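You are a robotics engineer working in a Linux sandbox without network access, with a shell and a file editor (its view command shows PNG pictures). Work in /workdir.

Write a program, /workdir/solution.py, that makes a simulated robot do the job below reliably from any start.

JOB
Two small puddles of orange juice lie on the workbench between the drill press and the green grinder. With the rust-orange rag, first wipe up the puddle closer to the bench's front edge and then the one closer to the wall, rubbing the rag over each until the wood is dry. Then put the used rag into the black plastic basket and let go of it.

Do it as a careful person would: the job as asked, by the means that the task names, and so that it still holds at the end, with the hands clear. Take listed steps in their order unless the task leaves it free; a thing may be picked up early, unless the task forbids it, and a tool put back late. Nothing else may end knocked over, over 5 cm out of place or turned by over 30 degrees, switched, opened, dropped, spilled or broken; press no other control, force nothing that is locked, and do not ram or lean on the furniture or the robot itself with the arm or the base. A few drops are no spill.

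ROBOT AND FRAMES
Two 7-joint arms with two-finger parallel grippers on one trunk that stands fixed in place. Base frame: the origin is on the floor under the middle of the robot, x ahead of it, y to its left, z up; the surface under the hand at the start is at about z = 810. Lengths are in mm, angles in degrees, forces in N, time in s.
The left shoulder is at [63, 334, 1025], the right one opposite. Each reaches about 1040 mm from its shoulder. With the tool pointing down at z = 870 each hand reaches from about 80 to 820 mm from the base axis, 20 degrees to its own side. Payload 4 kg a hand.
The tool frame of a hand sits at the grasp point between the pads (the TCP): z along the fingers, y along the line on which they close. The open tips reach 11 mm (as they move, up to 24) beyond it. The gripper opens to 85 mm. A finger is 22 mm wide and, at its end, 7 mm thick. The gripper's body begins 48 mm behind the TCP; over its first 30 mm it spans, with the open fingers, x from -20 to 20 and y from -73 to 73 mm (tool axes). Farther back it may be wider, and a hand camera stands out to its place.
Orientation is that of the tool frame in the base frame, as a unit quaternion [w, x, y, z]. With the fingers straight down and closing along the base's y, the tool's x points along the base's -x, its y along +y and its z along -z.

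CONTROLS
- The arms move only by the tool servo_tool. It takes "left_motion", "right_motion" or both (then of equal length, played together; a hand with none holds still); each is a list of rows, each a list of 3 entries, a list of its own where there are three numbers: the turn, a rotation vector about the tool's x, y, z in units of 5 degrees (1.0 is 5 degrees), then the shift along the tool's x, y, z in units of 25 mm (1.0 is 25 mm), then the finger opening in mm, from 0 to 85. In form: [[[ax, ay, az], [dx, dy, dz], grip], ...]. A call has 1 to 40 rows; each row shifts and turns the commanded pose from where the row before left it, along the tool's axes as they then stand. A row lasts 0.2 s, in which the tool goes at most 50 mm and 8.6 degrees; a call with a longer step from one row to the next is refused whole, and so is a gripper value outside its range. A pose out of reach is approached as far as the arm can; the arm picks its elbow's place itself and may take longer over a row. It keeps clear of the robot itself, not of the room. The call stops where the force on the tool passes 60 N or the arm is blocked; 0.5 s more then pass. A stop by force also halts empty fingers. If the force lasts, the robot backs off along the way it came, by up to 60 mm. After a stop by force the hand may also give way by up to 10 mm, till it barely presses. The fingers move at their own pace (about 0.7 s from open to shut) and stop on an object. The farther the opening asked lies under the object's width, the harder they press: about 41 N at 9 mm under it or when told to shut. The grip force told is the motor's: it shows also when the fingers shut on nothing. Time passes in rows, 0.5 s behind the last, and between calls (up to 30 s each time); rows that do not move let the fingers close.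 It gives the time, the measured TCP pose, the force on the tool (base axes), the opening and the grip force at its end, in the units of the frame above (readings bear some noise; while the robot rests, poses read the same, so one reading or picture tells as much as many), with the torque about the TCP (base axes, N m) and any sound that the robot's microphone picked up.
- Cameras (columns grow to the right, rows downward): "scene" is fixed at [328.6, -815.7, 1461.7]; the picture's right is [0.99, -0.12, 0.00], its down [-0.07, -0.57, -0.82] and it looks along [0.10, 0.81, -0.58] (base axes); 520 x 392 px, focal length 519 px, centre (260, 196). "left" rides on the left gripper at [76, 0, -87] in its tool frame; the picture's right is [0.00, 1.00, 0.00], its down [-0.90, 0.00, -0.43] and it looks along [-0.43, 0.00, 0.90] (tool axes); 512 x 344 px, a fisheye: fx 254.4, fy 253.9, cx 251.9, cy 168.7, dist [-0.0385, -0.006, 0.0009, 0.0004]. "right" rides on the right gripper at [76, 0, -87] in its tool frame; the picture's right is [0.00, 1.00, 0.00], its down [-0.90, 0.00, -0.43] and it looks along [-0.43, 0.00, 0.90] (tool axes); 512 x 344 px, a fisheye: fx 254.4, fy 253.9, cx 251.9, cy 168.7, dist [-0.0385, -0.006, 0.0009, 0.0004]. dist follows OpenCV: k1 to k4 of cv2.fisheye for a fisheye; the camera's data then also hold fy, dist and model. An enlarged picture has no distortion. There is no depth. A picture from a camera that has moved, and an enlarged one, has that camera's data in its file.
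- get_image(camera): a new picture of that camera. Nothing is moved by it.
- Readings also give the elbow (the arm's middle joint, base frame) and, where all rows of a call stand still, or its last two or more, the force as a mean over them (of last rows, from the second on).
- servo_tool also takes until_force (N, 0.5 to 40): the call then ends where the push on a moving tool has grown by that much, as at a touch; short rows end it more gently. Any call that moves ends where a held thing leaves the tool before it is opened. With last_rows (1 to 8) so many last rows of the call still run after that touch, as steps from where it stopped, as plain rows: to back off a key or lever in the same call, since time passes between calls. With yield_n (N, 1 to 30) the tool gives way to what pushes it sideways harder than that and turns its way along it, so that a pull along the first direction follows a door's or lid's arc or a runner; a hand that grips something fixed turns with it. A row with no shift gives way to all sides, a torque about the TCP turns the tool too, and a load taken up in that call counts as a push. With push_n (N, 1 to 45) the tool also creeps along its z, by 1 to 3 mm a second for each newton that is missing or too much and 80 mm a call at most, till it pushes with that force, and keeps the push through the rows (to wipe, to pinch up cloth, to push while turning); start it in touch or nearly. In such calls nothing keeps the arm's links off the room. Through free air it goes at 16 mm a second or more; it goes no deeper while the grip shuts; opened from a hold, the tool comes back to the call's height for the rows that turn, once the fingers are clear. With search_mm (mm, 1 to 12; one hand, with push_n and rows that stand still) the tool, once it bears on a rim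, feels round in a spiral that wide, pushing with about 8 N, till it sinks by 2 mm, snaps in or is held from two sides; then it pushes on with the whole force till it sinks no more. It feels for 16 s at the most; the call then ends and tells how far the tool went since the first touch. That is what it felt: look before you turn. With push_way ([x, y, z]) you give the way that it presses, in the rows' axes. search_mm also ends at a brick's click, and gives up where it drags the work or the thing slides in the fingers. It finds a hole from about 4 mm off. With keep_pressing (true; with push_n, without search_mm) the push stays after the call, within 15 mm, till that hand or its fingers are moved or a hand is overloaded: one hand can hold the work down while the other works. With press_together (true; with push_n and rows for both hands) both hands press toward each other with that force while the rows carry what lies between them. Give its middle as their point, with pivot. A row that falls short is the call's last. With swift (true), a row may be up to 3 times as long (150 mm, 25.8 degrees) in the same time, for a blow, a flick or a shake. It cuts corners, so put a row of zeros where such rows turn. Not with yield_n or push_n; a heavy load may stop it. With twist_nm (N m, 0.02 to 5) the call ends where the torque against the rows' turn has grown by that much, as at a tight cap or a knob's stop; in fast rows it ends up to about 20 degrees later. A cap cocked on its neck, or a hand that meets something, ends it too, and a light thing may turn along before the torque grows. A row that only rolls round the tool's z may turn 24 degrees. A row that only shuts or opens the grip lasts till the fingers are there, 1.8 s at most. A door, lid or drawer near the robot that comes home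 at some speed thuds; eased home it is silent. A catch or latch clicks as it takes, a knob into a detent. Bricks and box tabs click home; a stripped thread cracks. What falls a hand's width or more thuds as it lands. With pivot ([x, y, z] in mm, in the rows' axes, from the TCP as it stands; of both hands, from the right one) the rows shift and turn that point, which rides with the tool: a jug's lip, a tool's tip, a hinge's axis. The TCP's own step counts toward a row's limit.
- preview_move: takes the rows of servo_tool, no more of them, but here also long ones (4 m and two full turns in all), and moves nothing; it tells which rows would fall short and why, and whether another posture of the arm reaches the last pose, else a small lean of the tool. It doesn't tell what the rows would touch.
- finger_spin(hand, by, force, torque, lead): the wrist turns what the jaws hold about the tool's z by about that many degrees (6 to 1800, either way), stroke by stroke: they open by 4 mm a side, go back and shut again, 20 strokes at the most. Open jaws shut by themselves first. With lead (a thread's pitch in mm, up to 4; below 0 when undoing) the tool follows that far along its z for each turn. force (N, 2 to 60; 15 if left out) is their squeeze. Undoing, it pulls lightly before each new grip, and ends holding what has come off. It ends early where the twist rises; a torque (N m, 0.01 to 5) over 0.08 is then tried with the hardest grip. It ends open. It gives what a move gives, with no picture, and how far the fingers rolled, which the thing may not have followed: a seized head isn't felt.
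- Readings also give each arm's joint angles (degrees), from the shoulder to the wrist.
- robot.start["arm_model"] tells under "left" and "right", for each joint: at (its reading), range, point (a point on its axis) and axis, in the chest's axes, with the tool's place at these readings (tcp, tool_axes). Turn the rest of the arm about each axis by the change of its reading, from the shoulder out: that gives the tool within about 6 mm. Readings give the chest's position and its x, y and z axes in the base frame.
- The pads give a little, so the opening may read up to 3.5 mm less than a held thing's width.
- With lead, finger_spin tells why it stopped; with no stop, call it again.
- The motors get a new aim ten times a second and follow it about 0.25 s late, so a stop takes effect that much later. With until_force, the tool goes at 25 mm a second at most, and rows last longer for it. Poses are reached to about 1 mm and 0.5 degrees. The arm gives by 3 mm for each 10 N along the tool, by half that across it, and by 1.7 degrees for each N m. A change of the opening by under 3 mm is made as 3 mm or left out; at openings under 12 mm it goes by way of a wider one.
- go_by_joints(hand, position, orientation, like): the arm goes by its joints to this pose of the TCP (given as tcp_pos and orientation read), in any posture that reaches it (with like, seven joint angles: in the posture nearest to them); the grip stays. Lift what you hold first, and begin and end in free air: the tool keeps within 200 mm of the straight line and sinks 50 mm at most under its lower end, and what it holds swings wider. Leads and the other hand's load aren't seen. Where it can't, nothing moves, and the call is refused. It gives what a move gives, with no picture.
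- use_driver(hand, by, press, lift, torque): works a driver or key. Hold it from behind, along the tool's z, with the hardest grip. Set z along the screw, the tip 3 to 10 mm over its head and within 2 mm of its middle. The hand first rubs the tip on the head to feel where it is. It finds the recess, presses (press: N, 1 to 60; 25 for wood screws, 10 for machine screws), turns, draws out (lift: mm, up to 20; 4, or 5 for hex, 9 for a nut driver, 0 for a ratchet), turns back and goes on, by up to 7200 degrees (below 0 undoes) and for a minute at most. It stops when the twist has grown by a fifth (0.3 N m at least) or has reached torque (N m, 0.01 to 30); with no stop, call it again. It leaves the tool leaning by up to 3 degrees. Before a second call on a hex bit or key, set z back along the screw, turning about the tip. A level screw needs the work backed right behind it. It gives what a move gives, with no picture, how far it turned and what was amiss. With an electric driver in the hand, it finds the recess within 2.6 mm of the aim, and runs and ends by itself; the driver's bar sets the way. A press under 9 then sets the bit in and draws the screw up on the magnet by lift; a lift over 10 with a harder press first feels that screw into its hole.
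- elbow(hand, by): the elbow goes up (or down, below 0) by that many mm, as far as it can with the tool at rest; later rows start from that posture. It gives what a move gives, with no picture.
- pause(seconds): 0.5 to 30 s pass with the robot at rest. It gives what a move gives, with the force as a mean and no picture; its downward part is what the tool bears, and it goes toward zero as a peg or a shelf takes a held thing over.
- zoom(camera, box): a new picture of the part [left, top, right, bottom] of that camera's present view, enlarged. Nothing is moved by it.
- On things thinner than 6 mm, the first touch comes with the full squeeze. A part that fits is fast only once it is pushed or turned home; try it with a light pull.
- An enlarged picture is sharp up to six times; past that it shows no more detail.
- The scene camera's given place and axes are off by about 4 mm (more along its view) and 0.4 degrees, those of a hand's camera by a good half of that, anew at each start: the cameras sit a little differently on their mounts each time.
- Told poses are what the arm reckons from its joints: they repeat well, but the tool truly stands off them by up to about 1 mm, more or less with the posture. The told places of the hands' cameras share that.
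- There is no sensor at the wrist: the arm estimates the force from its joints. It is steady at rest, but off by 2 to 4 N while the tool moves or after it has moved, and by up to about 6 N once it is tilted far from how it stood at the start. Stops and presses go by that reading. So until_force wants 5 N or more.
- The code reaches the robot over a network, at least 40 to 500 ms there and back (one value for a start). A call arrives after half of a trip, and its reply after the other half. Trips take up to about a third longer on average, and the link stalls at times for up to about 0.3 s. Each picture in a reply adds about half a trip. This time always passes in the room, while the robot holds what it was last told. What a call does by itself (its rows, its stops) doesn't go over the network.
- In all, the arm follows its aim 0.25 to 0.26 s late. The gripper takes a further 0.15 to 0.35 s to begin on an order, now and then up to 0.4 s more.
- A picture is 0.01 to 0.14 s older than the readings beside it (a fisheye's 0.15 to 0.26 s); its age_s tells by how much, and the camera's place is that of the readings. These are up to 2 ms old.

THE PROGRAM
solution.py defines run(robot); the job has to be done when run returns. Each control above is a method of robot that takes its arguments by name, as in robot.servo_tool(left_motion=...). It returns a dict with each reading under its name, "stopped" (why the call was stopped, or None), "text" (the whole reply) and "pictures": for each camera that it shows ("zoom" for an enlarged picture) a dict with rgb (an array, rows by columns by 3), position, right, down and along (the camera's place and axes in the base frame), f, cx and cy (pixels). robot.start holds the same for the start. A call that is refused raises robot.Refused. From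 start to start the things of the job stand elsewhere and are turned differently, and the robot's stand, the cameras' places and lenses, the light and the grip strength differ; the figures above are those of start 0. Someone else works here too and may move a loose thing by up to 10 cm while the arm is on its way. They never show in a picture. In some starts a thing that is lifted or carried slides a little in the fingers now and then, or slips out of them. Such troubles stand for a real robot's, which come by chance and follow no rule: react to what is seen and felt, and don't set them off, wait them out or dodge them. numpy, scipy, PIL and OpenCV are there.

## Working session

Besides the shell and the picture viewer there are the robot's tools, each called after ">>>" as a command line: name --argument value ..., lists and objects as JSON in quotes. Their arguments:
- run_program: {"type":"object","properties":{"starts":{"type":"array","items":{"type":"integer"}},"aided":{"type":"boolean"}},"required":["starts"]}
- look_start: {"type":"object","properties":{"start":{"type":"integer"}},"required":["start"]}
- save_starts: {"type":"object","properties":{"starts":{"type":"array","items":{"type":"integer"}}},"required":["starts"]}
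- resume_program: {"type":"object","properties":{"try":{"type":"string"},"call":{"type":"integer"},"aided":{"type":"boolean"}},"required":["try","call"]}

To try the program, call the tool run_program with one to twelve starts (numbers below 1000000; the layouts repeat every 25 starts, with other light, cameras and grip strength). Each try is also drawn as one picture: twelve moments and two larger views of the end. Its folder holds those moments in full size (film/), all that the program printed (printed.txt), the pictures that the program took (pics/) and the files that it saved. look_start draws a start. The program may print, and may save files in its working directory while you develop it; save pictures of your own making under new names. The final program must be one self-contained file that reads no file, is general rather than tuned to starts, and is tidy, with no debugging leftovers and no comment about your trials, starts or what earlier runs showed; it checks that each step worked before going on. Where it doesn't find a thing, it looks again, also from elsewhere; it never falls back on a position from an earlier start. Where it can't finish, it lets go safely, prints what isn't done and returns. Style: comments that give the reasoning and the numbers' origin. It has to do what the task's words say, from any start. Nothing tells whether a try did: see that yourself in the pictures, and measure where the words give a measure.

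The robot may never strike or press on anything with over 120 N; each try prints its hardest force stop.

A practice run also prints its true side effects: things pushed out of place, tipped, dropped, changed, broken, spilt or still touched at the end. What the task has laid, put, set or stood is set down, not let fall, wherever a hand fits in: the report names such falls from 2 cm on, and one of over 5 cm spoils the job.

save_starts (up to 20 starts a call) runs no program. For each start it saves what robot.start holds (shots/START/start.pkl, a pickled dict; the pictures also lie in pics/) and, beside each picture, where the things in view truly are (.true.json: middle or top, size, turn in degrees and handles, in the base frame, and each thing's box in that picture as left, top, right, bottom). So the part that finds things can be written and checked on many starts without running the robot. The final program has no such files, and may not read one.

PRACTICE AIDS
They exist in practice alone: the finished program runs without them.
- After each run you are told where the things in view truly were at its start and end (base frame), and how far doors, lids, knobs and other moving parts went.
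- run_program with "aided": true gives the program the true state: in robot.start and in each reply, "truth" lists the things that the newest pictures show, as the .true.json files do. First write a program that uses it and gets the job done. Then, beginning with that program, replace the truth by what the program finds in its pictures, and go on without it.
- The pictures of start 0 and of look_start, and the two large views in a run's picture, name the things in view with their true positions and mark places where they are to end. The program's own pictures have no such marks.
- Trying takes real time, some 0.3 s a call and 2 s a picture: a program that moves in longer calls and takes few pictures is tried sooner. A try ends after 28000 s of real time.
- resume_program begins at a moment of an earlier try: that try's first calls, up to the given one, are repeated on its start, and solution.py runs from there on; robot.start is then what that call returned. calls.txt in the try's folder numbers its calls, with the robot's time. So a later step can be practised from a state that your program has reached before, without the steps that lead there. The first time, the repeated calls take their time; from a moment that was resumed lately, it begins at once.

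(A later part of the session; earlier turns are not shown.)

```bash
cd /workdir && cat build.sh && wc -l src/*.py && cat src/a_head.py src/b_see.py
```

```text
cat src/a_head.py src/b_see.py src/b2_see.py src/c_move.py src/d_job.py > final.py
if [ "$1" = final ]; then cp final.py solution.py; else cat final.py src/z_dev.py $1 > solution.py; fi
python3 -m py_compile solution.py
   41 src/a_head.py
   86 src/b2_see.py
  151 src/b_see.py
  138 src/c_move.py
  416 src/d_job.py
   25 src/z_dev.py
  857 total
"""Wipe up two juice puddles with the rag, the front one first, then put the rag into the basket.

The right hand does the work. The left hand only carries a camera, because the held rag fills
the right camera's view. Lengths are in mm, angles in degrees, forces in N, places in the base
frame. Sizes of things were measured in pictures; where things stand is found anew on each run.
"""
import itertools

import cv2
import numpy as np
from scipy import ndimage
from scipy.spatial.transform import Rotation

BENCH = 810.0                       # height of the bench top, as the job gives it
BASKET = np.array([200.0, 140.0])   # outer length and width of the basket
RIM = BENCH + 90.0                  # height of its rim
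CARRY = RIM + 140.0                 # the rag hangs up to 115 mm under the TCP and has to clear the rim
RUB = BENCH + 27.0                  # shut fingertips reach 24 mm past the TCP, the cloth adds 3

# Obstacles are boxes [x0, x1, y0, y1, z0, z1], with x and y counted from the thing's own landmark.
DRILL_PRESS = np.array([            # from the front right corner of its foot
    [-10, 325, 0, 200, BENCH, BENCH + 35],            # foot
    [5, 195, 8, 190, BENCH + 185, BENCH + 240],       # table and the work on it
    [195, 325, 30, 170, BENCH, BENCH + 700],          # column
    [12, 325, -42, 200, BENCH + 420, BENCH + 800],    # head and feed levers
    [-122, 30, 38, 162, BENCH + 435, BENCH + 510],    # open chuck guard
    [415, 500, -800, 400, BENCH, BENCH + 800]])       # the wall and the plug behind it
GRINDER = np.array([                # from the lower end of its left wheel guard
    [-108, 62, -330, 2, BENCH, BENCH + 250],          # motor and wheels
    [-135, -108, -190, -135, BENCH, BENCH + 70]])     # switch
BASKET_WALLS = np.array([           # from its middle, x along its length
    [-100, -97, -70, 70, BENCH, RIM], [97, 100, -70, 70, BENCH, RIM],
    [-100, 100, -70, -67, BENCH, RIM], [-100, 100, 67, 70, BENCH, RIM]])


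class Unfinished(Exception):
    """A step could not be done; the text says why."""


class Setback(Exception):
    """Something came between, and the step has to begin again; the text says what."""

# ------------------------------------------------------------------ pictures

def turn(yaw):
    c, s = np.cos(np.radians(yaw)), np.sin(np.radians(yaw))
    return np.array([[c, -s], [s, c]])


class Grid:
    """Cells on the bench plane; rows run along x, columns along y."""

    def __init__(self, low, high, cell):
        self.low, self.cell = np.array(low, float), cell
        self.x, self.y = np.meshgrid(np.arange(low[0], high[0], cell),
                                     np.arange(low[1], high[1], cell), indexing="ij")

    @classmethod
    def around(cls, middle, half, cell):
        return cls(np.array(middle[:2]) - half, np.array(middle[:2]) + half, cell)

    def points(self, z):
        return np.stack([self.x, self.y, np.full_like(self.x, z)], -1)

    def places(self, mask):
        return np.stack([self.x[mask], self.y[mask]], -1)

    def disc(self, across):
        size = int(round(across / self.cell / 2)) * 2 + 1
        return cv2.getStructuringElement(cv2.MORPH_ELLIPSE, (size, size))

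    def morph(self, mask, operation, across):
        return cv2.morphologyEx(mask.astype(np.uint8), operation, self.disc(across)) > 0


def project(picture, points):
    """Pixel coordinates of points, and their direction as angles (rad) right and down of the axis."""
    offset = np.asarray(points, float) - picture["position"]
    x, y, z = offset @ picture["right"], offset @ picture["down"], offset @ picture["along"]
    across = np.hypot(x, y) + 1e-9
    angle = np.arctan2(across, z)
    if picture.get("model") == "fisheye":
        scale = angle * np.polyval([*picture["dist"][::-1], 1.0], angle ** 2) / across
    else:
        scale = 1 / np.maximum(z, 1.0)
    return (picture["cx"] + picture["f"] * scale * x,
            picture["cy"] + picture.get("fy", picture["f"]) * scale * y,
            angle * x / across, angle * y / across)


def sample(picture, points):
    """The picture's colours at these points, and which of the points it can show at all."""
    u, v, right, down = project(picture, points)
    height, width = picture["rgb"].shape[:2]
    shown = (u > 1) & (u < width - 2) & (v > 1) & (v < height - 2)
    if picture["camera"] != "scene":
        # The lens's circle ends at 1 rad. Each open finger begins 0.08 rad down and 0.29 to
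        # 0.5 rad aside and widens outward from there; the palm hides all below 0.52 rad.
        fingers = (down > 0.08) & (np.abs(right) > 0.29) & (np.abs(right) < 0.42 + down)
        shown &= (np.hypot(right, down) < 1.0) & (down < 0.52) & ~fingers
    colours = cv2.remap(picture["rgb"].astype(np.float32), u.astype(np.float32), v.astype(np.float32),
                        cv2.INTER_LINEAR, borderMode=cv2.BORDER_REPLICATE)
    return colours, shown


def classify(picture, grid, z):
    """Masks of the kinds of surface that the picture shows at the grid's cells at height z.

    Ratios of the colour channels hardly change with the light. Measured log(R/G), log(G/B):
    wood 0.1..0.35, 0.1..0.6; rag 0.35..0.6, 0.2..0.5; steel and black plastic within 0.07 of zero.
    """
    colours, shown = sample(picture, grid.points(z))
    red, green, blue = np.moveaxis(colours + 4, -1, 0)
    warm, yellow = np.log(red / green), np.log(green / blue)
    shown &= green < 250
    # Wood lies along warm = 0.04 + 0.6 yellow whatever its sheen; the rag 0.2 or more above that.
    rust = warm - 0.6 * yellow
    woody = shown & (warm > 0.08) & (yellow > 0.09) & (rust < 0.17) & (green > 45)
    level = np.median(green[woody]) if woody.any() else 128.0
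    grey = (np.abs(warm) < 0.08) & (np.abs(yellow) < 0.09)
    leafy = shown & (warm < -0.13) & (yellow > 0) & (green > 25)
    return {"wood": woody & (green > 0.4 * level),
            "rag": shown & (rust > 0.18) & (warm > 0.28) & (warm < 1.0) & (yellow > 0.1) & (green > 20),
            "green": leafy,
            "steel": shown & grey & (green > 0.25 * level) & (green < 1.15 * level),
            "black": shown & ~leafy & ((green < 0.35 * level) & (warm < 0.3) | grey & (green < 0.75 * level))}


def footprint(pictures, grid, kind, heights, holes=0):
    """Votes for each cell that an upright thing of this kind stands on it (+) or bare wood lies there (-).

    A picture lays a thing's top onto the bench too far out, so a cell counts only where the
    picture shows the thing both at its foot's and at its top's height.
    """
    votes = np.zeros(grid.x.shape, np.float32)
    for picture in pictures:
        solid, bare = True, False
        for z in heights:
            kinds = classify(picture, grid, z)
            here = grid.morph(kinds[kind], cv2.MORPH_CLOSE, holes)
            solid, bare = solid & here, bare | (kinds["wood"] & ~here)
        votes += solid.astype(np.float32) - bare
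    return votes


def best_match(votes, grid, template):
    """Score (1 = one picture agrees all over) and place of the template's middle where it fits best."""
    scores = cv2.filter2D(votes, -1, template.astype(np.float32), borderType=cv2.BORDER_CONSTANT)
    best = np.unravel_index(np.argmax(scores), scores.shape)
    return scores[best] / np.abs(template).sum(), np.array([grid.x[best], grid.y[best]])


def find_drill_press(pictures):
    """The front right corner of the drill press's steel foot, or None."""
    grid, local = Grid((300, -300), (900, 550), 4), Grid.around((2, 2), 162, 4)
    # The template is the two edges that meet there: 40 mm of steel inside, 40 mm of wood outside.
    depth = np.minimum(local.x, local.y)
    template = np.where(depth > 0, 1.0, -1.0) * (np.abs(depth) < 40)
    score, corner = best_match(footprint(pictures, grid, "steel", (BENCH + 3, BENCH + 30)), grid, template)
    return corner if score > 0.9 else None


def find_grinder(picture):
    """The lower end of the grinder's left wheel guard, 100 mm over the bench, or None.

    Seen from above the free wood, it is the green that reaches farthest to the left.
    """
    grid = Grid((300, -550), (900, 50), 2)
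    green = grid.places(grid.morph(classify(picture, grid, BENCH + 100)["green"], cv2.MORPH_OPEN, 4))
    if len(green) * grid.cell ** 2 < 5000:
        return None
    return green[green[:, 1] > green[:, 1].max() - 10].mean(0)


def basket_template(grid, yaw):
    local = Grid.around((0, 0), 150 + grid.cell / 2, grid.cell)
    offsets = (local.points(0)[..., :2] + grid.cell / 2) @ turn(yaw)
    outside = (np.abs(offsets) - BASKET / 2).max(-1)
    # The outline tells the place; the floor has only a small say, to tell a basket from an edge.
    return np.where(outside < -18, 0.15, np.clip(-outside / grid.cell * 2, -1, 1) * (outside < 18))


def find_basket(pictures):
    """The basket's middle and the direction of its length, or None."""
    def search(grid, yaws):
        votes = footprint(pictures, grid, "black", (BENCH + 3, RIM - 2), holes=26)
        return max(((*best_match(votes, grid, basket_template(grid, yaw)), yaw) for yaw in yaws),
                   key=lambda match: match[0])

    _, middle, yaw = search(Grid((150, -600), (900, 350), 6), range(0, 180, 8))
    score, middle, yaw = search(Grid.around(middle, 200, 2), range(yaw - 8, yaw + 9, 2))
    return (middle, yaw) if score > 0.6 else None
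```

```bash
cd /workdir && cat src/b2_see.py src/c_move.py
```

```text
def find_rag(pictures, grid):
    """The cells that the rag covers, as places on the bench, or None."""
    votes = sum(kinds["rag"].astype(int) - kinds["wood"]
                for kinds in (classify(picture, grid, BENCH + 8) for picture in pictures))
    labels, count = ndimage.label(grid.morph(votes > 0, cv2.MORPH_OPEN, 12))
    areas = np.bincount(labels.ravel(), minlength=2)[1:] * grid.cell ** 2
    # Folded it covers 200 x 100 mm, in a heap a quarter of that or more.
    return grid.places(labels == 1 + areas.argmax()) if areas.max() > 2500 else None


def orange(colours):
    """How orange a colour is. Juice beats the wood by 0.1 or more, and white sheen cancels out."""
    return np.log(np.maximum(colours[..., 0] - colours[..., 2], 0) + 10)


def puddle_guesses(pictures, grid):
    """Places that are more orange than the wood all round them, the plainest first."""
    total = np.zeros(grid.x.shape)
    for picture in pictures:
        colours, _ = sample(picture, grid.points(BENCH))
        wood = classify(picture, grid, BENCH)["wood"] & (colours[..., 0] < 252)
        wood = grid.morph(wood, cv2.MORPH_ERODE, 6)
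        if not wood.any():
            continue
        tint = orange(colours)
        weight = ndimage.gaussian_filter(wood.astype(float), 9 / grid.cell)
        mean = ndimage.gaussian_filter(tint * wood, 9 / grid.cell) / np.where(weight > 0.6, weight, np.nan)
        # Sixteen places 60 mm away, outside a small puddle; two of them may disagree.
        ring = np.array([ndimage.shift(mean, np.round(60 / grid.cell * turn(angle)[0]), order=0, cval=np.nan)
                         for angle in np.arange(0, 360, 22.5)])
        lead = np.minimum(np.sort(mean - ring, axis=0)[2], mean - np.median(tint[wood]))
        total += np.where((np.isfinite(ring).sum(0) > 8) & (lead > 0), lead, 0)
    total = ndimage.gaussian_filter(total, 8 / grid.cell)
    peaks = (total == ndimage.maximum_filter(total, int(100 / grid.cell))) & (total > 0.03)
    return grid.places(peaks)[np.argsort(-total[peaks])]


def puddle_outline(picture, inside):
    """Points round the rim of a puddle about this place, or None if there is no sharp, closed rim."""
    ways = np.array([turn(angle)[:, 0] for angle in range(0, 360, 5)])
    radii = np.arange(8.0, 72.0)
    rays = inside + radii[:, None, None] * ways
    colours, shown = sample(picture, np.dstack([rays, np.full(rays.shape[:2], BENCH)]))
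    fall = -ndimage.gaussian_filter(orange(colours), (1.5, 0.7), order=(1, 0), mode=("nearest", "wrap"))
    # At a rim the tint falls by 0.02 or more a millimetre, in the grain and at shadows by under 0.01.
    # The cap lets the nearest rim win over a stronger edge beyond it.
    fall = np.minimum(fall * shown, 0.025)
    rim = radii[fall.argmax(0)]
    smooth = ndimage.median_filter(rim, 7, mode="wrap")
    if ((fall.max(0) > 0.012) & (np.abs(rim - smooth) < 4)).mean() < 0.75:
        return None
    # The tint begins to fall about 4 mm inside the rim.
    return inside + (smooth[:, None] + 4) * ways


def find_juice(picture, outline):
    """Places where juice is left of the puddle with this outline, or None if the picture can't tell.

    A film of juice has nearly the wood's colour, but it ends in a sharp step of the tint, whereas
    the grain and the shadows are blurred. Taking off the slope of a wider blur leaves only steps.
    """
    grid = Grid.around(outline.mean(0), 85, 0.5)
    puddle = np.zeros(grid.x.shape, np.uint8)
    cv2.fillPoly(puddle, [((outline - grid.low) / grid.cell)[:, ::-1].astype(np.int32)], 1)
    colours, _ = sample(picture, grid.points(BENCH))
    kinds = classify(picture, grid, BENCH)
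    wood = grid.morph(kinds["wood"] & (colours[..., 0] < 250), cv2.MORPH_CLOSE, 6) & ~kinds["black"]
    wood = grid.morph(wood, cv2.MORPH_ERODE, 18)
    if wood[puddle > 0].mean() < 0.8:
        return None

    tint = orange(colours)
    detail = ndimage.gaussian_filter(tint, 1.2 / grid.cell) - ndimage.gaussian_filter(tint, 3.5 / grid.cell)
    steps = np.hypot(*np.gradient(detail, grid.cell))
    # The faintest film steps by 0.008 a millimetre; the picture's noise stays under 2.5 times its median.
    edges = wood & (steps > max(0.007, 2.5 * np.median(steps[wood])))
    # The wood has pale specks, under 8 mm across. The rag smears juice up to 35 mm past the old rim.
    light = ndimage.gaussian_filter(np.log(colours[..., 1] + 6), 1 / grid.cell)
    specks = cv2.morphologyEx(light, cv2.MORPH_TOPHAT, grid.disc(8)) > 0.05
    edges &= ~grid.morph(specks, cv2.MORPH_DILATE, 7) & grid.morph(puddle, cv2.MORPH_DILATE, 70)
    labels, _ = ndimage.label(edges)
    areas = np.bincount(labels.ravel()) * grid.cell ** 2
    # Noise makes patches of up to 40 mm^2; the edge of a film as small as a coin, 80 or more.
    return grid.places(edges & (areas[labels] > 50))


# ------------------------------------------------------------------ poses and motion
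# A pose is [x, y, z, yaw, lean_x, lean_y]: the TCP, the way the camera's side of the hand faces,
# and how far the fingers lean from straight down toward +x and +y. Blending two such poses keeps
# the wrist's roll continuous, so it never takes the short way through its stop.

SHOULDER = np.array([57.0, -334.0, 1025.0])   # the right one
REACH = 700.0                                 # of the wrist from there; the straight arm gives 725
YAWS = range(-105, 151, 15)                   # those that keep the right wrist off its stops


def rotation(poses):
    poses = np.asarray(poses, float)
    zero = np.zeros_like(poses[..., 0])
    lean = Rotation.from_rotvec(np.stack([poses[..., 5], -poses[..., 4], zero], -1), degrees=True)
    yaw = Rotation.from_rotvec(np.stack([zero, zero, poses[..., 3]], -1), degrees=True)
    return lean * yaw * Rotation.from_euler("x", 180, degrees=True)


def camera_pose(place, yaw, lean):
    """The pose that puts the hand's camera, at [76, 0, -87] in the tool frame, at this place."""
    pose = np.array([*place, yaw, *lean], float)
    pose[:3] -= rotation(pose).apply([76, 0, -87])
    return pose


def backed(poses, distance):
    """The poses, drawn back along the fingers by this distance."""
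    poses = np.array(poses, float)
    flat = poses.reshape(-1, 6)
    flat[:, :3] -= rotation(flat).apply([0, 0, distance])
    return poses


def raised(pose, z):
    return np.array([pose[0], pose[1], z, *pose[3:]])


def heading(angle):
    return turn(angle)[:, 0]


def stretch(poses):
    """How far the right wrist, 310 mm behind the TCP, is from its shoulder."""
    return np.linalg.norm(backed(poses, 310)[..., :3] - SHOULDER, axis=-1)


def within_reach(pose):
    """The pose, its fingers leant away from the shoulder by as much as the arm's length asks."""
    pose = np.array(pose, float)
    outward = (pose - np.pad(SHOULDER, (0, 3)))[:2]
    while stretch(pose) > REACH and np.hypot(*pose[4:]) < 65:
        pose[4:] += 2 * outward / np.linalg.norm(outward)
    return pose


def hand_spheres(opening):
    """Spheres [x, y, z, radius] in the tool frame that hold the hand and the wrist."""
    half = opening / 2
    pairs = np.array([[0, half + 4, 12, 13],                                        # fingertip
                      [0, half + 22, -28, 13], [0, 37 + 0.55 * half, -47, 13],      # its links
                      [0, 51 + 0.25 * half, -68, 14],
                      [78, 12, -94, 21], [60, 26, -137, 26], [-44, 15, -92, 20]])   # camera, fittings
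    trunk = [[0, 0, -78, 32]] + [[0, 0, z, 45] for z in range(-130, -300, -40)] + [[0, 0, -320, 58]]
    return np.vstack([np.stack([pairs, pairs * [1, -1, 1, 1]], 1).reshape(-1, 4), trunk])


def clearance(poses, spheres, obstacles):
    """For each pose, the least gap between the spheres and the obstacles (landmark, yaw, boxes)."""
    centres = poses[:, None, :3] + spheres[:, :3] @ rotation(poses).as_matrix().transpose(0, 2, 1)
    gaps = centres[..., 2] - BENCH
    gaps[:, :2] = np.inf   # the fingertips may touch the bench
    for landmark, yaw, boxes in obstacles:
        local = np.dstack([(centres[..., :2] - landmark) @ turn(yaw), centres[..., 2]])
        for box in boxes:
            gaps = np.minimum(gaps, np.linalg.norm(local - np.clip(local, box[::2], box[1::2]), axis=-1))
    return (gaps - spheres[:, 3]).min(1)


class Arm:
    """One arm, moved along straight lines between poses."""

    def __init__(self, robot, side, lowest_yaw):
        self.robot, self.side, self.lowest_yaw = robot, side, lowest_yaw
        self.reading = robot.start
        self.opening = 85.0

    @property
    def width(self):
        return self.reading[self.side + "_gripper_width"]

    @property
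    def pose(self):
        tool = Rotation.from_quat(np.roll(self.reading[self.side + "_orientation"], -1))
        fingers = tool.apply([0, 0, 1])
        tilt = np.degrees(np.arccos(np.clip(-fingers[2], -1, 1)))
        lean = tilt * fingers[:2] / (np.hypot(*fingers[:2]) + 1e-9)
        upright = Rotation.from_rotvec([lean[1], -lean[0], 0], degrees=True).inv() * tool
        x, y, _ = upright.apply([1, 0, 0])
        yaw = (np.degrees(np.arctan2(y, x)) - self.lowest_yaw) % 360 + self.lowest_yaw
        return np.array([*self.reading[self.side + "_tcp_pos"], yaw, *lean])

    @property
    def down(self):
        """Straight down, in the tool's axes."""
        return rotation(self.pose).inv().apply([0, 0, -1]).tolist()

    def rows(self, poses, speed):
        """Rows of 0.2 s through the poses, at this speed (mm/s) and within the 8.6 degrees of a row."""
        rows, here = [], self.pose
        for goal in poses:
            span = goal - here
            degrees = 8 if np.delete(span, 3).any() else 20   # a pure roll may be 24 degrees a row
            count = int(max(np.linalg.norm(span[:3]) / (0.2 * speed),
                            (abs(span[3]) + np.hypot(*span[4:])) / degrees)) + 1
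            for there in np.linspace(here, goal, count + 1)[1:]:
                back = rotation(here).inv()
                rows.append([((back * rotation(there)).as_rotvec(degrees=True) / 5).tolist(),
                             (back.apply(there[:3] - here[:3]) / 25).tolist(), self.opening])
                here = there
        return rows

    def play(self, rows, **options):
        """Runs the rows, 40 a call, and returns why they were stopped, or None."""
        for first in range(0, len(rows), 40):
            self.reading = self.robot.servo_tool(**{self.side + "_motion": rows[first:first + 40]}, **options)
            if self.reading["stopped"]:
                break
        return self.reading["stopped"]

    def move(self, *poses, speed=160, **options):
        return self.play(self.rows(poses, speed), **options)

    def grip(self, opening, **options):
        """Sets the fingers and waits for them."""
        self.opening = opening
        return self.play([[[0, 0, 0], [0, 0, 0], opening]] * 3, **options)
```

```bash
cd /workdir && cat src/d_job.py src/z_dev.py
```

```text
# ------------------------------------------------------------------ the job

PINCH_OPENING = 65.0    # both fingers land on the rag's 100 mm width and gather a fold between them
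RELEASE_OPENING = 30.0  # frees the fold, while the finger links still fit into the basket
PRESS = 8.0             # a light push, yet twice the error of the force reading


class Puddle:
    def __init__(self, outline):
        self.outline = outline
        self.middle = (outline.min(0) + outline.max(0)) / 2
        self.wet = outline    # the places that still need rubbing
        self.yaws = []        # of the hand, in the rubs so far


class Job:
    def __init__(self, robot):
        self.robot = robot
        self.hand, self.eye = Arm(robot, "right", -150), Arm(robot, "left", 160)
        self.drill_press = self.grinder = self.basket = None
        self.puddles = []
        self.holding = False
        self.undone = []

    # -------------------------------------------------------------- looking

    def snap(self, camera):
        return dict(self.robot.get_image(camera=camera)["pictures"][camera], camera=camera)

    def look(self):
        """Pictures from the right camera (unless the rag hangs before it), the left and the scene's."""
        return [self.snap(camera) for camera in ("right", "left", "scene")[self.holding:]]

    def close_up(self, view, middle, half=90):
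        """An enlarged picture of this square of the bench, or None if the view doesn't hold it."""
        corners = [[*(middle + offset), BENCH] for offset in itertools.product((-half, half), repeat=2)]
        u, v, _, _ = project(view, corners)
        height, width = view["rgb"].shape[:2]
        box = np.clip([u.min(), v.min(), u.max() + 1, v.max() + 1], 0, [width, height] * 2).astype(int)
        if (box[2:] - box[:2]).min() < 24:
            return None
        reply = self.robot.zoom(camera=view["camera"], box=box.tolist())
        return dict(reply["pictures"]["zoom"], camera=view["camera"])

    def lookouts(self):
        """Poses from which the right camera, 420 mm up, overlooks the wood between the machines."""
        return [camera_pose([*(self.drill_press + offset), BENCH + 420], 180, (17, 0))
                for offset in ((-286, -200), (-230, -260), (-300, -140))]

    def find_puddles(self, pictures):
        """The two plainest puddles between the machines, the front one first, or None."""
        grid = Grid((self.drill_press[0] - 260, self.grinder[1] - 40), self.drill_press + (440, 40), 4)
        puddles = []
        for guess in puddle_guesses(pictures, grid)[:5]:
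            close_ups = filter(None, (self.close_up(view, guess) for view in pictures[:2]))
            outlines = [puddle_outline(close_up, guess) for close_up in close_ups]
            outlines = [outline for outline in outlines if outline is not None]
            if outlines:
                puddles.append(Puddle(np.mean(outlines, axis=0)))
            if len(puddles) == 2:
                return sorted(puddles, key=lambda puddle: puddle.middle[0])
        return None

    def survey(self):
        """Finds the machines, the basket and the puddles, and posts the left camera."""
        pictures = [dict(picture, camera=camera) for camera, picture in self.robot.start["pictures"].items()]
        self.drill_press = find_drill_press(pictures)
        if self.drill_press is None:
            # Back toward the robot is always free, and shows the bench from another angle.
            for arm in (self.eye, self.hand):
                self.steer(arm, np.array([260, *arm.pose[1:4], 15, 0]))
            self.drill_press = find_drill_press(pictures + self.look())
        if self.drill_press is None:
            raise Unfinished("I can't find the drill press")

        # The left camera watches from before the drill press, out of the right hand's way. It first
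        # draws back from the chuck guard, and it rolls the long way round, where its wrist has room.
        post = camera_pose([*(self.drill_press + (-335, 195)), BENCH + 390], 500, 33 * heading(-45))
        here = self.eye.pose
        back = np.array([min(here[0], post[0]), *here[1:]])
        aside = np.array([*post[:3], 250, 0, 0])
        self.steer(self.eye, back, aside, aside + [0, 0, 0, 250, 0, 0], post, speed=200)

        for lookout in self.lookouts():
            self.steer(self.hand, lookout)
            pictures = self.look()
            corner, self.grinder = find_drill_press(pictures), find_grinder(pictures[0])
            if corner is None or self.grinder is None:
                continue
            self.drill_press, self.basket = corner, find_basket(pictures)
            self.puddles = self.find_puddles(pictures)
            if self.basket and self.puddles:
                return
        raise Unfinished("I can't find the two machines, the basket and two puddles")

    def basket_moved(self, pictures=None):
        """Finds the basket afresh, and tells whether somebody has moved it."""
        found = find_basket(pictures or self.look()) or find_basket(self.look())
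        if found is None:
            raise Setback("the basket is out of sight")
        (middle, yaw), self.basket = self.basket, found
        return np.linalg.norm(found[0] - middle) > 10 or abs((found[1] - yaw + 90) % 180 - 90) > 8

    def rag_places(self, pictures):
        """Where the rag lies, on the bench between the machines or before them, or None."""
        return find_rag(pictures, Grid((self.drill_press[0] - 330, self.grinder[1] - 250),
                                       self.drill_press + (460, 150), 4))

    # -------------------------------------------------------------- moving

    @property
    def obstacles(self):
        return [(self.drill_press, 0, DRILL_PRESS), (self.grinder, 0, GRINDER), (*self.basket, BASKET_WALLS)]

    def off_basket(self, places):
        """For places on the bench: the distance from the basket and the direction away from it."""
        middle, yaw = self.basket
        local = (places - middle) @ turn(yaw)
        beyond = local - np.clip(local, -BASKET / 2, BASKET / 2)
        distance = np.linalg.norm(beyond, axis=-1)
        away = np.where(distance[..., None] > 0, beyond, local + 1e-6) @ turn(-yaw)
        return distance, away / np.linalg.norm(away, axis=-1, keepdims=True)

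    def check_hold(self):
        # The pinched fold reads 3 to 4 mm, empty fingers read 0.
        if self.holding and self.hand.width < 0.7:
            self.holding = False
            raise Setback("the rag slipped out")

    def steer(self, arm, *poses, **options):
        """Moves through the poses, and checks that the arm arrived and the rag is still held."""
        stopped = arm.move(*poses, **options)
        self.check_hold()
        if stopped or np.linalg.norm((arm.pose - poses[-1])[:2]) > 12:
            raise Setback(f"the {arm.side} hand didn't arrive ({stopped or 'out of reach'})")

    def feel_down(self, z):
        """Lowers the hand slowly, to this height or till it touches something; True if it did."""
        touched = self.hand.move(raised(self.hand.pose, z), speed=25, until_force=6)
        self.check_hold()
        return bool(touched)

    def gaps(self, ways, opening):
        """The hand's clearance at each pose of an array of poses."""
        ways = np.asarray(ways)
        return clearance(ways.reshape(-1, 6), hand_spheres(opening), self.obstacles).reshape(ways.shape[:-1])

    def best_way(self, ways, costs, opening):
        """The cheapest of the ways (lists of poses) that is free; gaps under 20 mm cost extra."""
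        gaps = self.gaps(ways, opening).min(1)
        if not (gaps > 3).any():
            raise Unfinished("the hand has no room there")
        return ways[np.where(gaps > 3, costs - 2 * np.minimum(gaps, 20), np.inf).argmin()]

    def above(self, pose):
        """The pose at carrying height, leant so that the wrist passes the drill press's overhang."""
        leans = np.array(list(itertools.product((-8, 0, 8, 16), repeat=2)))
        tops = [within_reach(raised(pose, max(pose[2], CARRY)) + [0, 0, 0, 0, *lean]) for lean in leans]
        gaps = self.gaps([np.linspace(pose, top, 7)[1:] for top in tops], self.hand.opening)
        return tops[(np.linalg.norm(leans, axis=1) - np.minimum(gaps, 30).sum(1)).argmin()]

    def travel(self, goal):
        """Rises, crosses at carrying height, straight or round one corner, and ends at the goal."""
        first, last = self.above(self.hand.pose), self.above(goal)
        spheres = hand_spheres(self.hand.opening)
        if self.holding:
            spheres = np.vstack([spheres, [0, 0, 40, 70]])   # the hanging rag

        def cost(corner):
            way = np.vstack([np.linspace(first, corner, 15), np.linspace(corner, last, 15)])
            gaps = np.minimum(clearance(way, spheres, self.obstacles), 35)
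            return np.linalg.norm(np.diff(way[:, :2], axis=0), axis=1).sum() - 10 * (gaps.min() + gaps.mean())

        corners = [within_reach((first + last) / 2 + [x, y, 0, 0, 0, 0])
                   for x, y in itertools.product(range(-150, 101, 50), range(-150, 151, 50))]
        self.steer(self.hand, first, min(corners, key=cost), last, goal)

    # -------------------------------------------------------------- taking the rag

    def search_rag(self):
        """Looks for the rag from where the hand is, then from the lookouts."""
        for lookout in [None, *self.lookouts()]:
            if lookout is not None:
                self.travel(lookout)
            pictures = self.look()
            rag = self.rag_places(pictures)
            if rag is not None:
                self.basket_moved(pictures)
                return rag
        raise Unfinished("I can't find the rag")

    def plan_pinch(self, rag):
        """A pose before the rag, and one with the fingertips on it, as near its middle as can be.

        Taken by the middle, it hangs shortest. The hand leans only about the line on which the
        fingers close, so that both reach the bench. It comes in along its fingers, which shortens
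        the reach and keeps the rag in view.
        """
        middle = rag.mean(0)
        outward = np.degrees(np.arctan2(*(middle - SHOULDER[:2])[::-1]))
        spots = middle + np.array(list(itertools.product(range(-60, 61, 20), repeat=2)))
        cloth = np.array([(np.linalg.norm(rag - spot, axis=1) < 40).sum() for spot in spots])
        tips = np.array([[*spot, BENCH + 5, yaw, *(lean * heading(yaw))] for spot in spots[cloth > 0.85 * cloth.max()]
                         for yaw in YAWS for lean in range(-20, 46, 5)])
        ways = np.stack([backed(tips, 180), backed(tips, 20)], 1)
        costs = (np.linalg.norm(tips[:, :2] - middle, axis=1) + np.linalg.norm(tips[:, 4:], axis=1)
                 + 0.1 * np.abs(tips[:, 3] - outward))
        reached = stretch(ways).max(1) < REACH + 10
        if not reached.any():
            raise Unfinished("the rag is out of reach")
        return self.best_way(ways[reached], costs[reached], PINCH_OPENING)

    def check_rag_stayed(self, rag, slack):
        now = self.rag_places(self.look())
        if now is None or np.linalg.norm(now.mean(0) - rag.mean(0)) > slack:
            raise Setback("the rag is no longer where I aimed")

    def take_rag(self):
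        self.hand.grip(PINCH_OPENING)
        rag = self.search_rag()
        hover, pinch = self.plan_pinch(rag)
        self.travel(hover)
        self.check_rag_stayed(rag, 15)
        self.steer(self.hand, raised(pinch, pinch[2] + 25), speed=100)
        # The hand now hides a part of the rag, which shifts its seen middle a little.
        self.check_rag_stayed(rag, 25)
        if not self.feel_down(pinch[2] - 15):
            raise Setback("the fingers didn't meet the bench")
        self.hand.grip(0, push_n=PRESS, push_way=self.hand.down)
        self.holding = True
        self.steer(self.hand, raised(hover, pinch[2] + 150), speed=100)

    # -------------------------------------------------------------- wiping

    def lanes(self, puddle, yaw, lean):
        """Poses that take the fingertips to and fro over the wet place, and how far they fall short.

        The lanes lie a finger's width apart. Near the basket they bend away from it, till the
        hand is clear and the cloth has 45 mm of room; the rag's free ends wipe the rest.
        """
        local = puddle.wet @ turn(yaw)
        middle = (local.min(0) + local.max(0)) / 2
        half = np.maximum(np.ptp(local, axis=0) / 2 + (2, -10), (30, 12))
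        along = np.linspace(-half[0], half[0], 6)
        across = np.linspace(-half[1], half[1], int(np.ceil(2 * half[1] / 22)) + 1)
        places = (middle + [(a * (-1) ** lane, b) for lane, b in enumerate(across) for a in along]) @ turn(-yaw)
        farthest = places[np.linalg.norm(places - SHOULDER[:2], axis=1).argmax()]
        lean = within_reach([*farthest, RUB + 30, yaw, *lean])[4:]
        under_tips = backed([0, 0, BENCH, yaw, *lean], RUB - BENCH)

        shifts = np.arange(0, 121, 5)
        tried = places[:, None] + shifts[:, None] * self.off_basket(places)[1][:, None]
        poses = under_tips + np.pad(tried, ((0, 0), (0, 0), (0, 4)))
        free = (self.gaps(poses, 0) > 10) & (self.off_basket(tried)[0] > 45)
        chosen = free.argmax(1)
        return poses[np.arange(len(places)), chosen], shifts[chosen].mean() if free.any(1).all() else np.inf

    def plan_rub(self, puddle):
        """The lanes that cover most, with the hand turned across the way it stood in the last rub."""
        toward_basket = -self.off_basket(puddle.middle)[1]
        plans = []
        for yaw, lean in itertools.product(YAWS, (0, 15)):
            if puddle.yaws and abs((yaw - puddle.yaws[-1] + 90) % 180 - 90) < 70:
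                continue
            lanes, short = self.lanes(puddle, yaw, lean * toward_basket)
            plans.append((short + 0.1 * lean + 0.01 * abs(yaw - self.hand.pose[3]), lanes))
        cost, lanes = min(plans, key=lambda plan: plan[0])
        if not np.isfinite(cost):
            raise Unfinished("the hand has no room at the puddle")
        return lanes

    def plan_landing(self, puddle, start):
        """A pose at the puddle's edge where the rag can come down and go up clear of the basket's rim."""
        poses = np.array([within_reach([*(puddle.middle + 45 * heading(angle)), RUB, start[3], 0, 0])
                          for angle in range(0, 360, 20)])
        gaps = self.gaps([np.linspace(pose, raised(pose, CARRY), 5) for pose in poses], 0).min(1)
        room = np.minimum(self.off_basket(poses[:, :2])[0], 110) + 2 * np.minimum(gaps, 20)
        return poses[(room - 0.05 * np.linalg.norm(poses[:, :2] - start[:2], axis=1)).argmax()]

    def rub(self, puddle):
        lanes = self.plan_rub(puddle)
        landing = self.plan_landing(puddle, lanes[0])
        self.travel(self.above(landing))
        if self.basket_moved():
            raise Setback("the basket was moved")
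        self.steer(self.hand, raised(landing, landing[2] + 30), speed=120)
        if not self.feel_down(landing[2] - 15):
            raise Setback("the rag didn't meet the bench")
        path = [raised(pose, self.hand.pose[2]) for pose in (*lanes, landing)]
        self.steer(self.hand, *path, speed=90, push_n=PRESS, push_way=self.hand.down)
        puddle.yaws.append(lanes[0, 3])

    def wet_places(self, puddle):
        """Where the wood is still wet, or None if no camera can tell."""
        # The rag waits behind the puddle, as the left camera sees it, and best over bare wood:
        # should it slip, it is easily taken from there.
        sight = puddle.middle - self.eye.pose[:2]
        behind = np.degrees(np.arctan2(sight[1], sight[0]))
        poses = np.array([within_reach([*(puddle.middle + 110 * heading(behind + angle)), CARRY, puddle.yaws[-1], 0, 0])
                          for angle in range(-60, 61, 15)])
        room = np.minimum(self.off_basket(poses[:, :2])[0], 80)
        self.travel(poses[(0.2 * room + np.minimum(self.gaps(poses, 0), 40)).argmax()])
        for camera in ("left", "scene"):
            picture = self.close_up(self.snap(camera), puddle.middle)
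            wet = picture and find_juice(picture, puddle.outline)
            if wet is not None:
                return wet
        return None

    def wipe(self, puddle):
        """Rubs lengthwise and crosswise, then again wherever juice still shows, six times in all at most."""
        while len(puddle.yaws) < 6:
            self.rub(puddle)
            if len(puddle.yaws) < 2:
                continue
            wet = self.wet_places(puddle)
            if wet is None and len(puddle.yaws) > 2:
                # One rub takes nearly all the juice, so three leave a good margin.
                print("No camera shows whether the wood is dry; it has had three rubs.")
                return
            if wet is not None and not len(wet):
                return
            puddle.wet = puddle.outline if wet is None else wet
        self.undone.append(f"the wood at {puddle.middle.round()} still looks wet")

    # -------------------------------------------------------------- putting the rag away

    def release_pose(self):
        """A pose deep in the basket, with the rag's long side (the tool's x) along the basket's."""
        middle, yaw = self.basket
        yaws = [way for way in range(yaw - 360, yaw + 361, 180) if YAWS[0] - 10 <= way <= YAWS[-1] + 10]
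        ways, costs = [], []
        for way, shift, lean_x, lean_y, lift in itertools.product(
                yaws, (-15, 0, 15), (0, 8, 16), (-16, -8, 0), range(0, 31, 5)):
            # At the lowest, the fingertips leave 20 mm for the cloth under them.
            pose = backed([*(middle + shift * heading(yaw)), BENCH + 20 + lift, way, lean_x, lean_y], 24)
            ways.append(np.linspace(pose, raised(pose, CARRY), 5))
            costs.append(abs(shift) + np.hypot(lean_x, lean_y) + 2 * lift + 0.02 * abs(way - self.hand.pose[3]))
        return self.best_way(ways, np.array(costs), RELEASE_OPENING)[0]

    def put_away(self):
        release = self.release_pose()
        self.travel(self.above(release))
        if self.basket_moved():
            raise Setback("the basket was moved")
        release = self.release_pose()
        # Halfway down, a sweep along the basket draws in an end that has landed on the rim.
        halfway = raised(release, RIM + 35)
        self.steer(self.hand, raised(release, CARRY), halfway, speed=80)
        if self.basket_moved():
            raise Setback("the basket was moved")
        self.steer(self.hand, raised(release, release[2] + 20), speed=50)
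        self.feel_down(release[2])
        self.holding = False
        self.hand.grip(RELEASE_OPENING)
        self.steer(self.hand, raised(release, RIM + 35), speed=60)
        self.hand.opening = 85
        self.steer(self.hand, within_reach(raised(release, CARRY + 40)))

        # Seen from above, all of the rag has to show inside the rim.
        pictures = self.look()
        self.basket_moved(pictures)
        middle, yaw = self.basket
        grid = Grid.around(middle, 160, 2)
        rag = grid.places(grid.morph(classify(pictures[0], grid, RIM)["rag"], cv2.MORPH_OPEN, 6))
        inside = (np.abs((rag - middle) @ turn(yaw)) < BASKET / 2).all(1)
        if inside.sum() * grid.cell ** 2 < 1500 or (~inside).sum() * grid.cell ** 2 > 100:
            raise Setback("the rag isn't wholly in the basket")

    # -------------------------------------------------------------- steps and setbacks

    def rise(self):
        """Lifts the right hand off whatever it was at."""
        if self.hand.pose[2] < CARRY - 60:
            self.hand.move(self.above(self.hand.pose), speed=100)

    def attempt(self, step, needs_rag):
        """Does a step, beginning it again after each setback, eight times at the most."""
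        for _ in range(8):
            try:
                self.check_hold()
                if needs_rag and not self.holding:
                    self.take_rag()
                return step()
            except Setback as setback:
                last = setback
                print("Again:", setback)
                self.rise()
        raise Unfinished(last)

    def let_go(self):
        """Lays a held rag down under the hand, and leaves the hand clear."""
        if self.holding:
            self.holding = False
            self.feel_down(RUB)
            self.hand.grip(RELEASE_OPENING)
        self.rise()


def run(robot):
    job = Job(robot)
    steps = [("find the things", job.survey, False),
             ("wipe up the front puddle", lambda: job.wipe(job.puddles[0]), True),
             ("wipe up the puddle near the wall", lambda: job.wipe(job.puddles[1]), True),
             ("put the rag into the basket", job.put_away, True)]
    for number, (_, step, needs_rag) in enumerate(steps):
        try:
            job.attempt(step, needs_rag)
        except (Unfinished, robot.Refused) as reason:
            print("Stopped:", reason)
            job.undone += [name for name, _, _ in steps[number:]]
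            job.let_go()
            break
    print("Not done: " + "; ".join(job.undone) if job.undone else "The wood is dry and the rag is in the basket.")


# ---- development tail
import pickle as _pk
_kept = []
def _wrap(cls, name, show):
    f = getattr(cls, name)
    def g(self, *a, **k):
        r = f(self, *a, **k)
        t = show(self, a, r)
        if t: print(f"{max(self.hand.reading['clock'], self.eye.reading['clock']):.0f}s {name}: {t}")
        return r
    setattr(cls, name, g)
_r = lambda v: np.round(np.asarray(v, float)).astype(int).tolist()
_wrap(Job, 'survey', lambda s, a, r: f"d{_r(s.drill_press)} g{_r(s.grinder)} b{_r(s.basket[0])} {s.basket[1]} p{[_r(p.middle) for p in s.puddles]}")
_wrap(Job, 'take_rag', lambda s, a, r: f"{_r(s.hand.pose)} w{s.hand.width} f{s.hand.reading['right_gripper_force']}")
_wrap(Job, 'wet_places', lambda s, a, r: f"{None if r is None else len(r)}")
_wrap(Job, 'basket_moved', lambda s, a, r: r and f"{_r(s.basket[0])} {s.basket[1]}")
_log = open('moves.txt', 'w')
_play = Arm.play
def _p(self, rows, **o):
    r = _play(self, rows, **o); q = self.reading; n = self.side
    print(q['clock'], n, len(rows), list(o), _r(self.pose), 'w', self.width, q[n + '_gripper_force'], 'F', _r(q[n + '_wrist_force']), 'j', _r(q[n + '_joint angles']), 'el', _r(q[n + '_elbow']), r or '', q.get('sound') or '', file=_log, flush=True)
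    return r
Arm.play = _p
```

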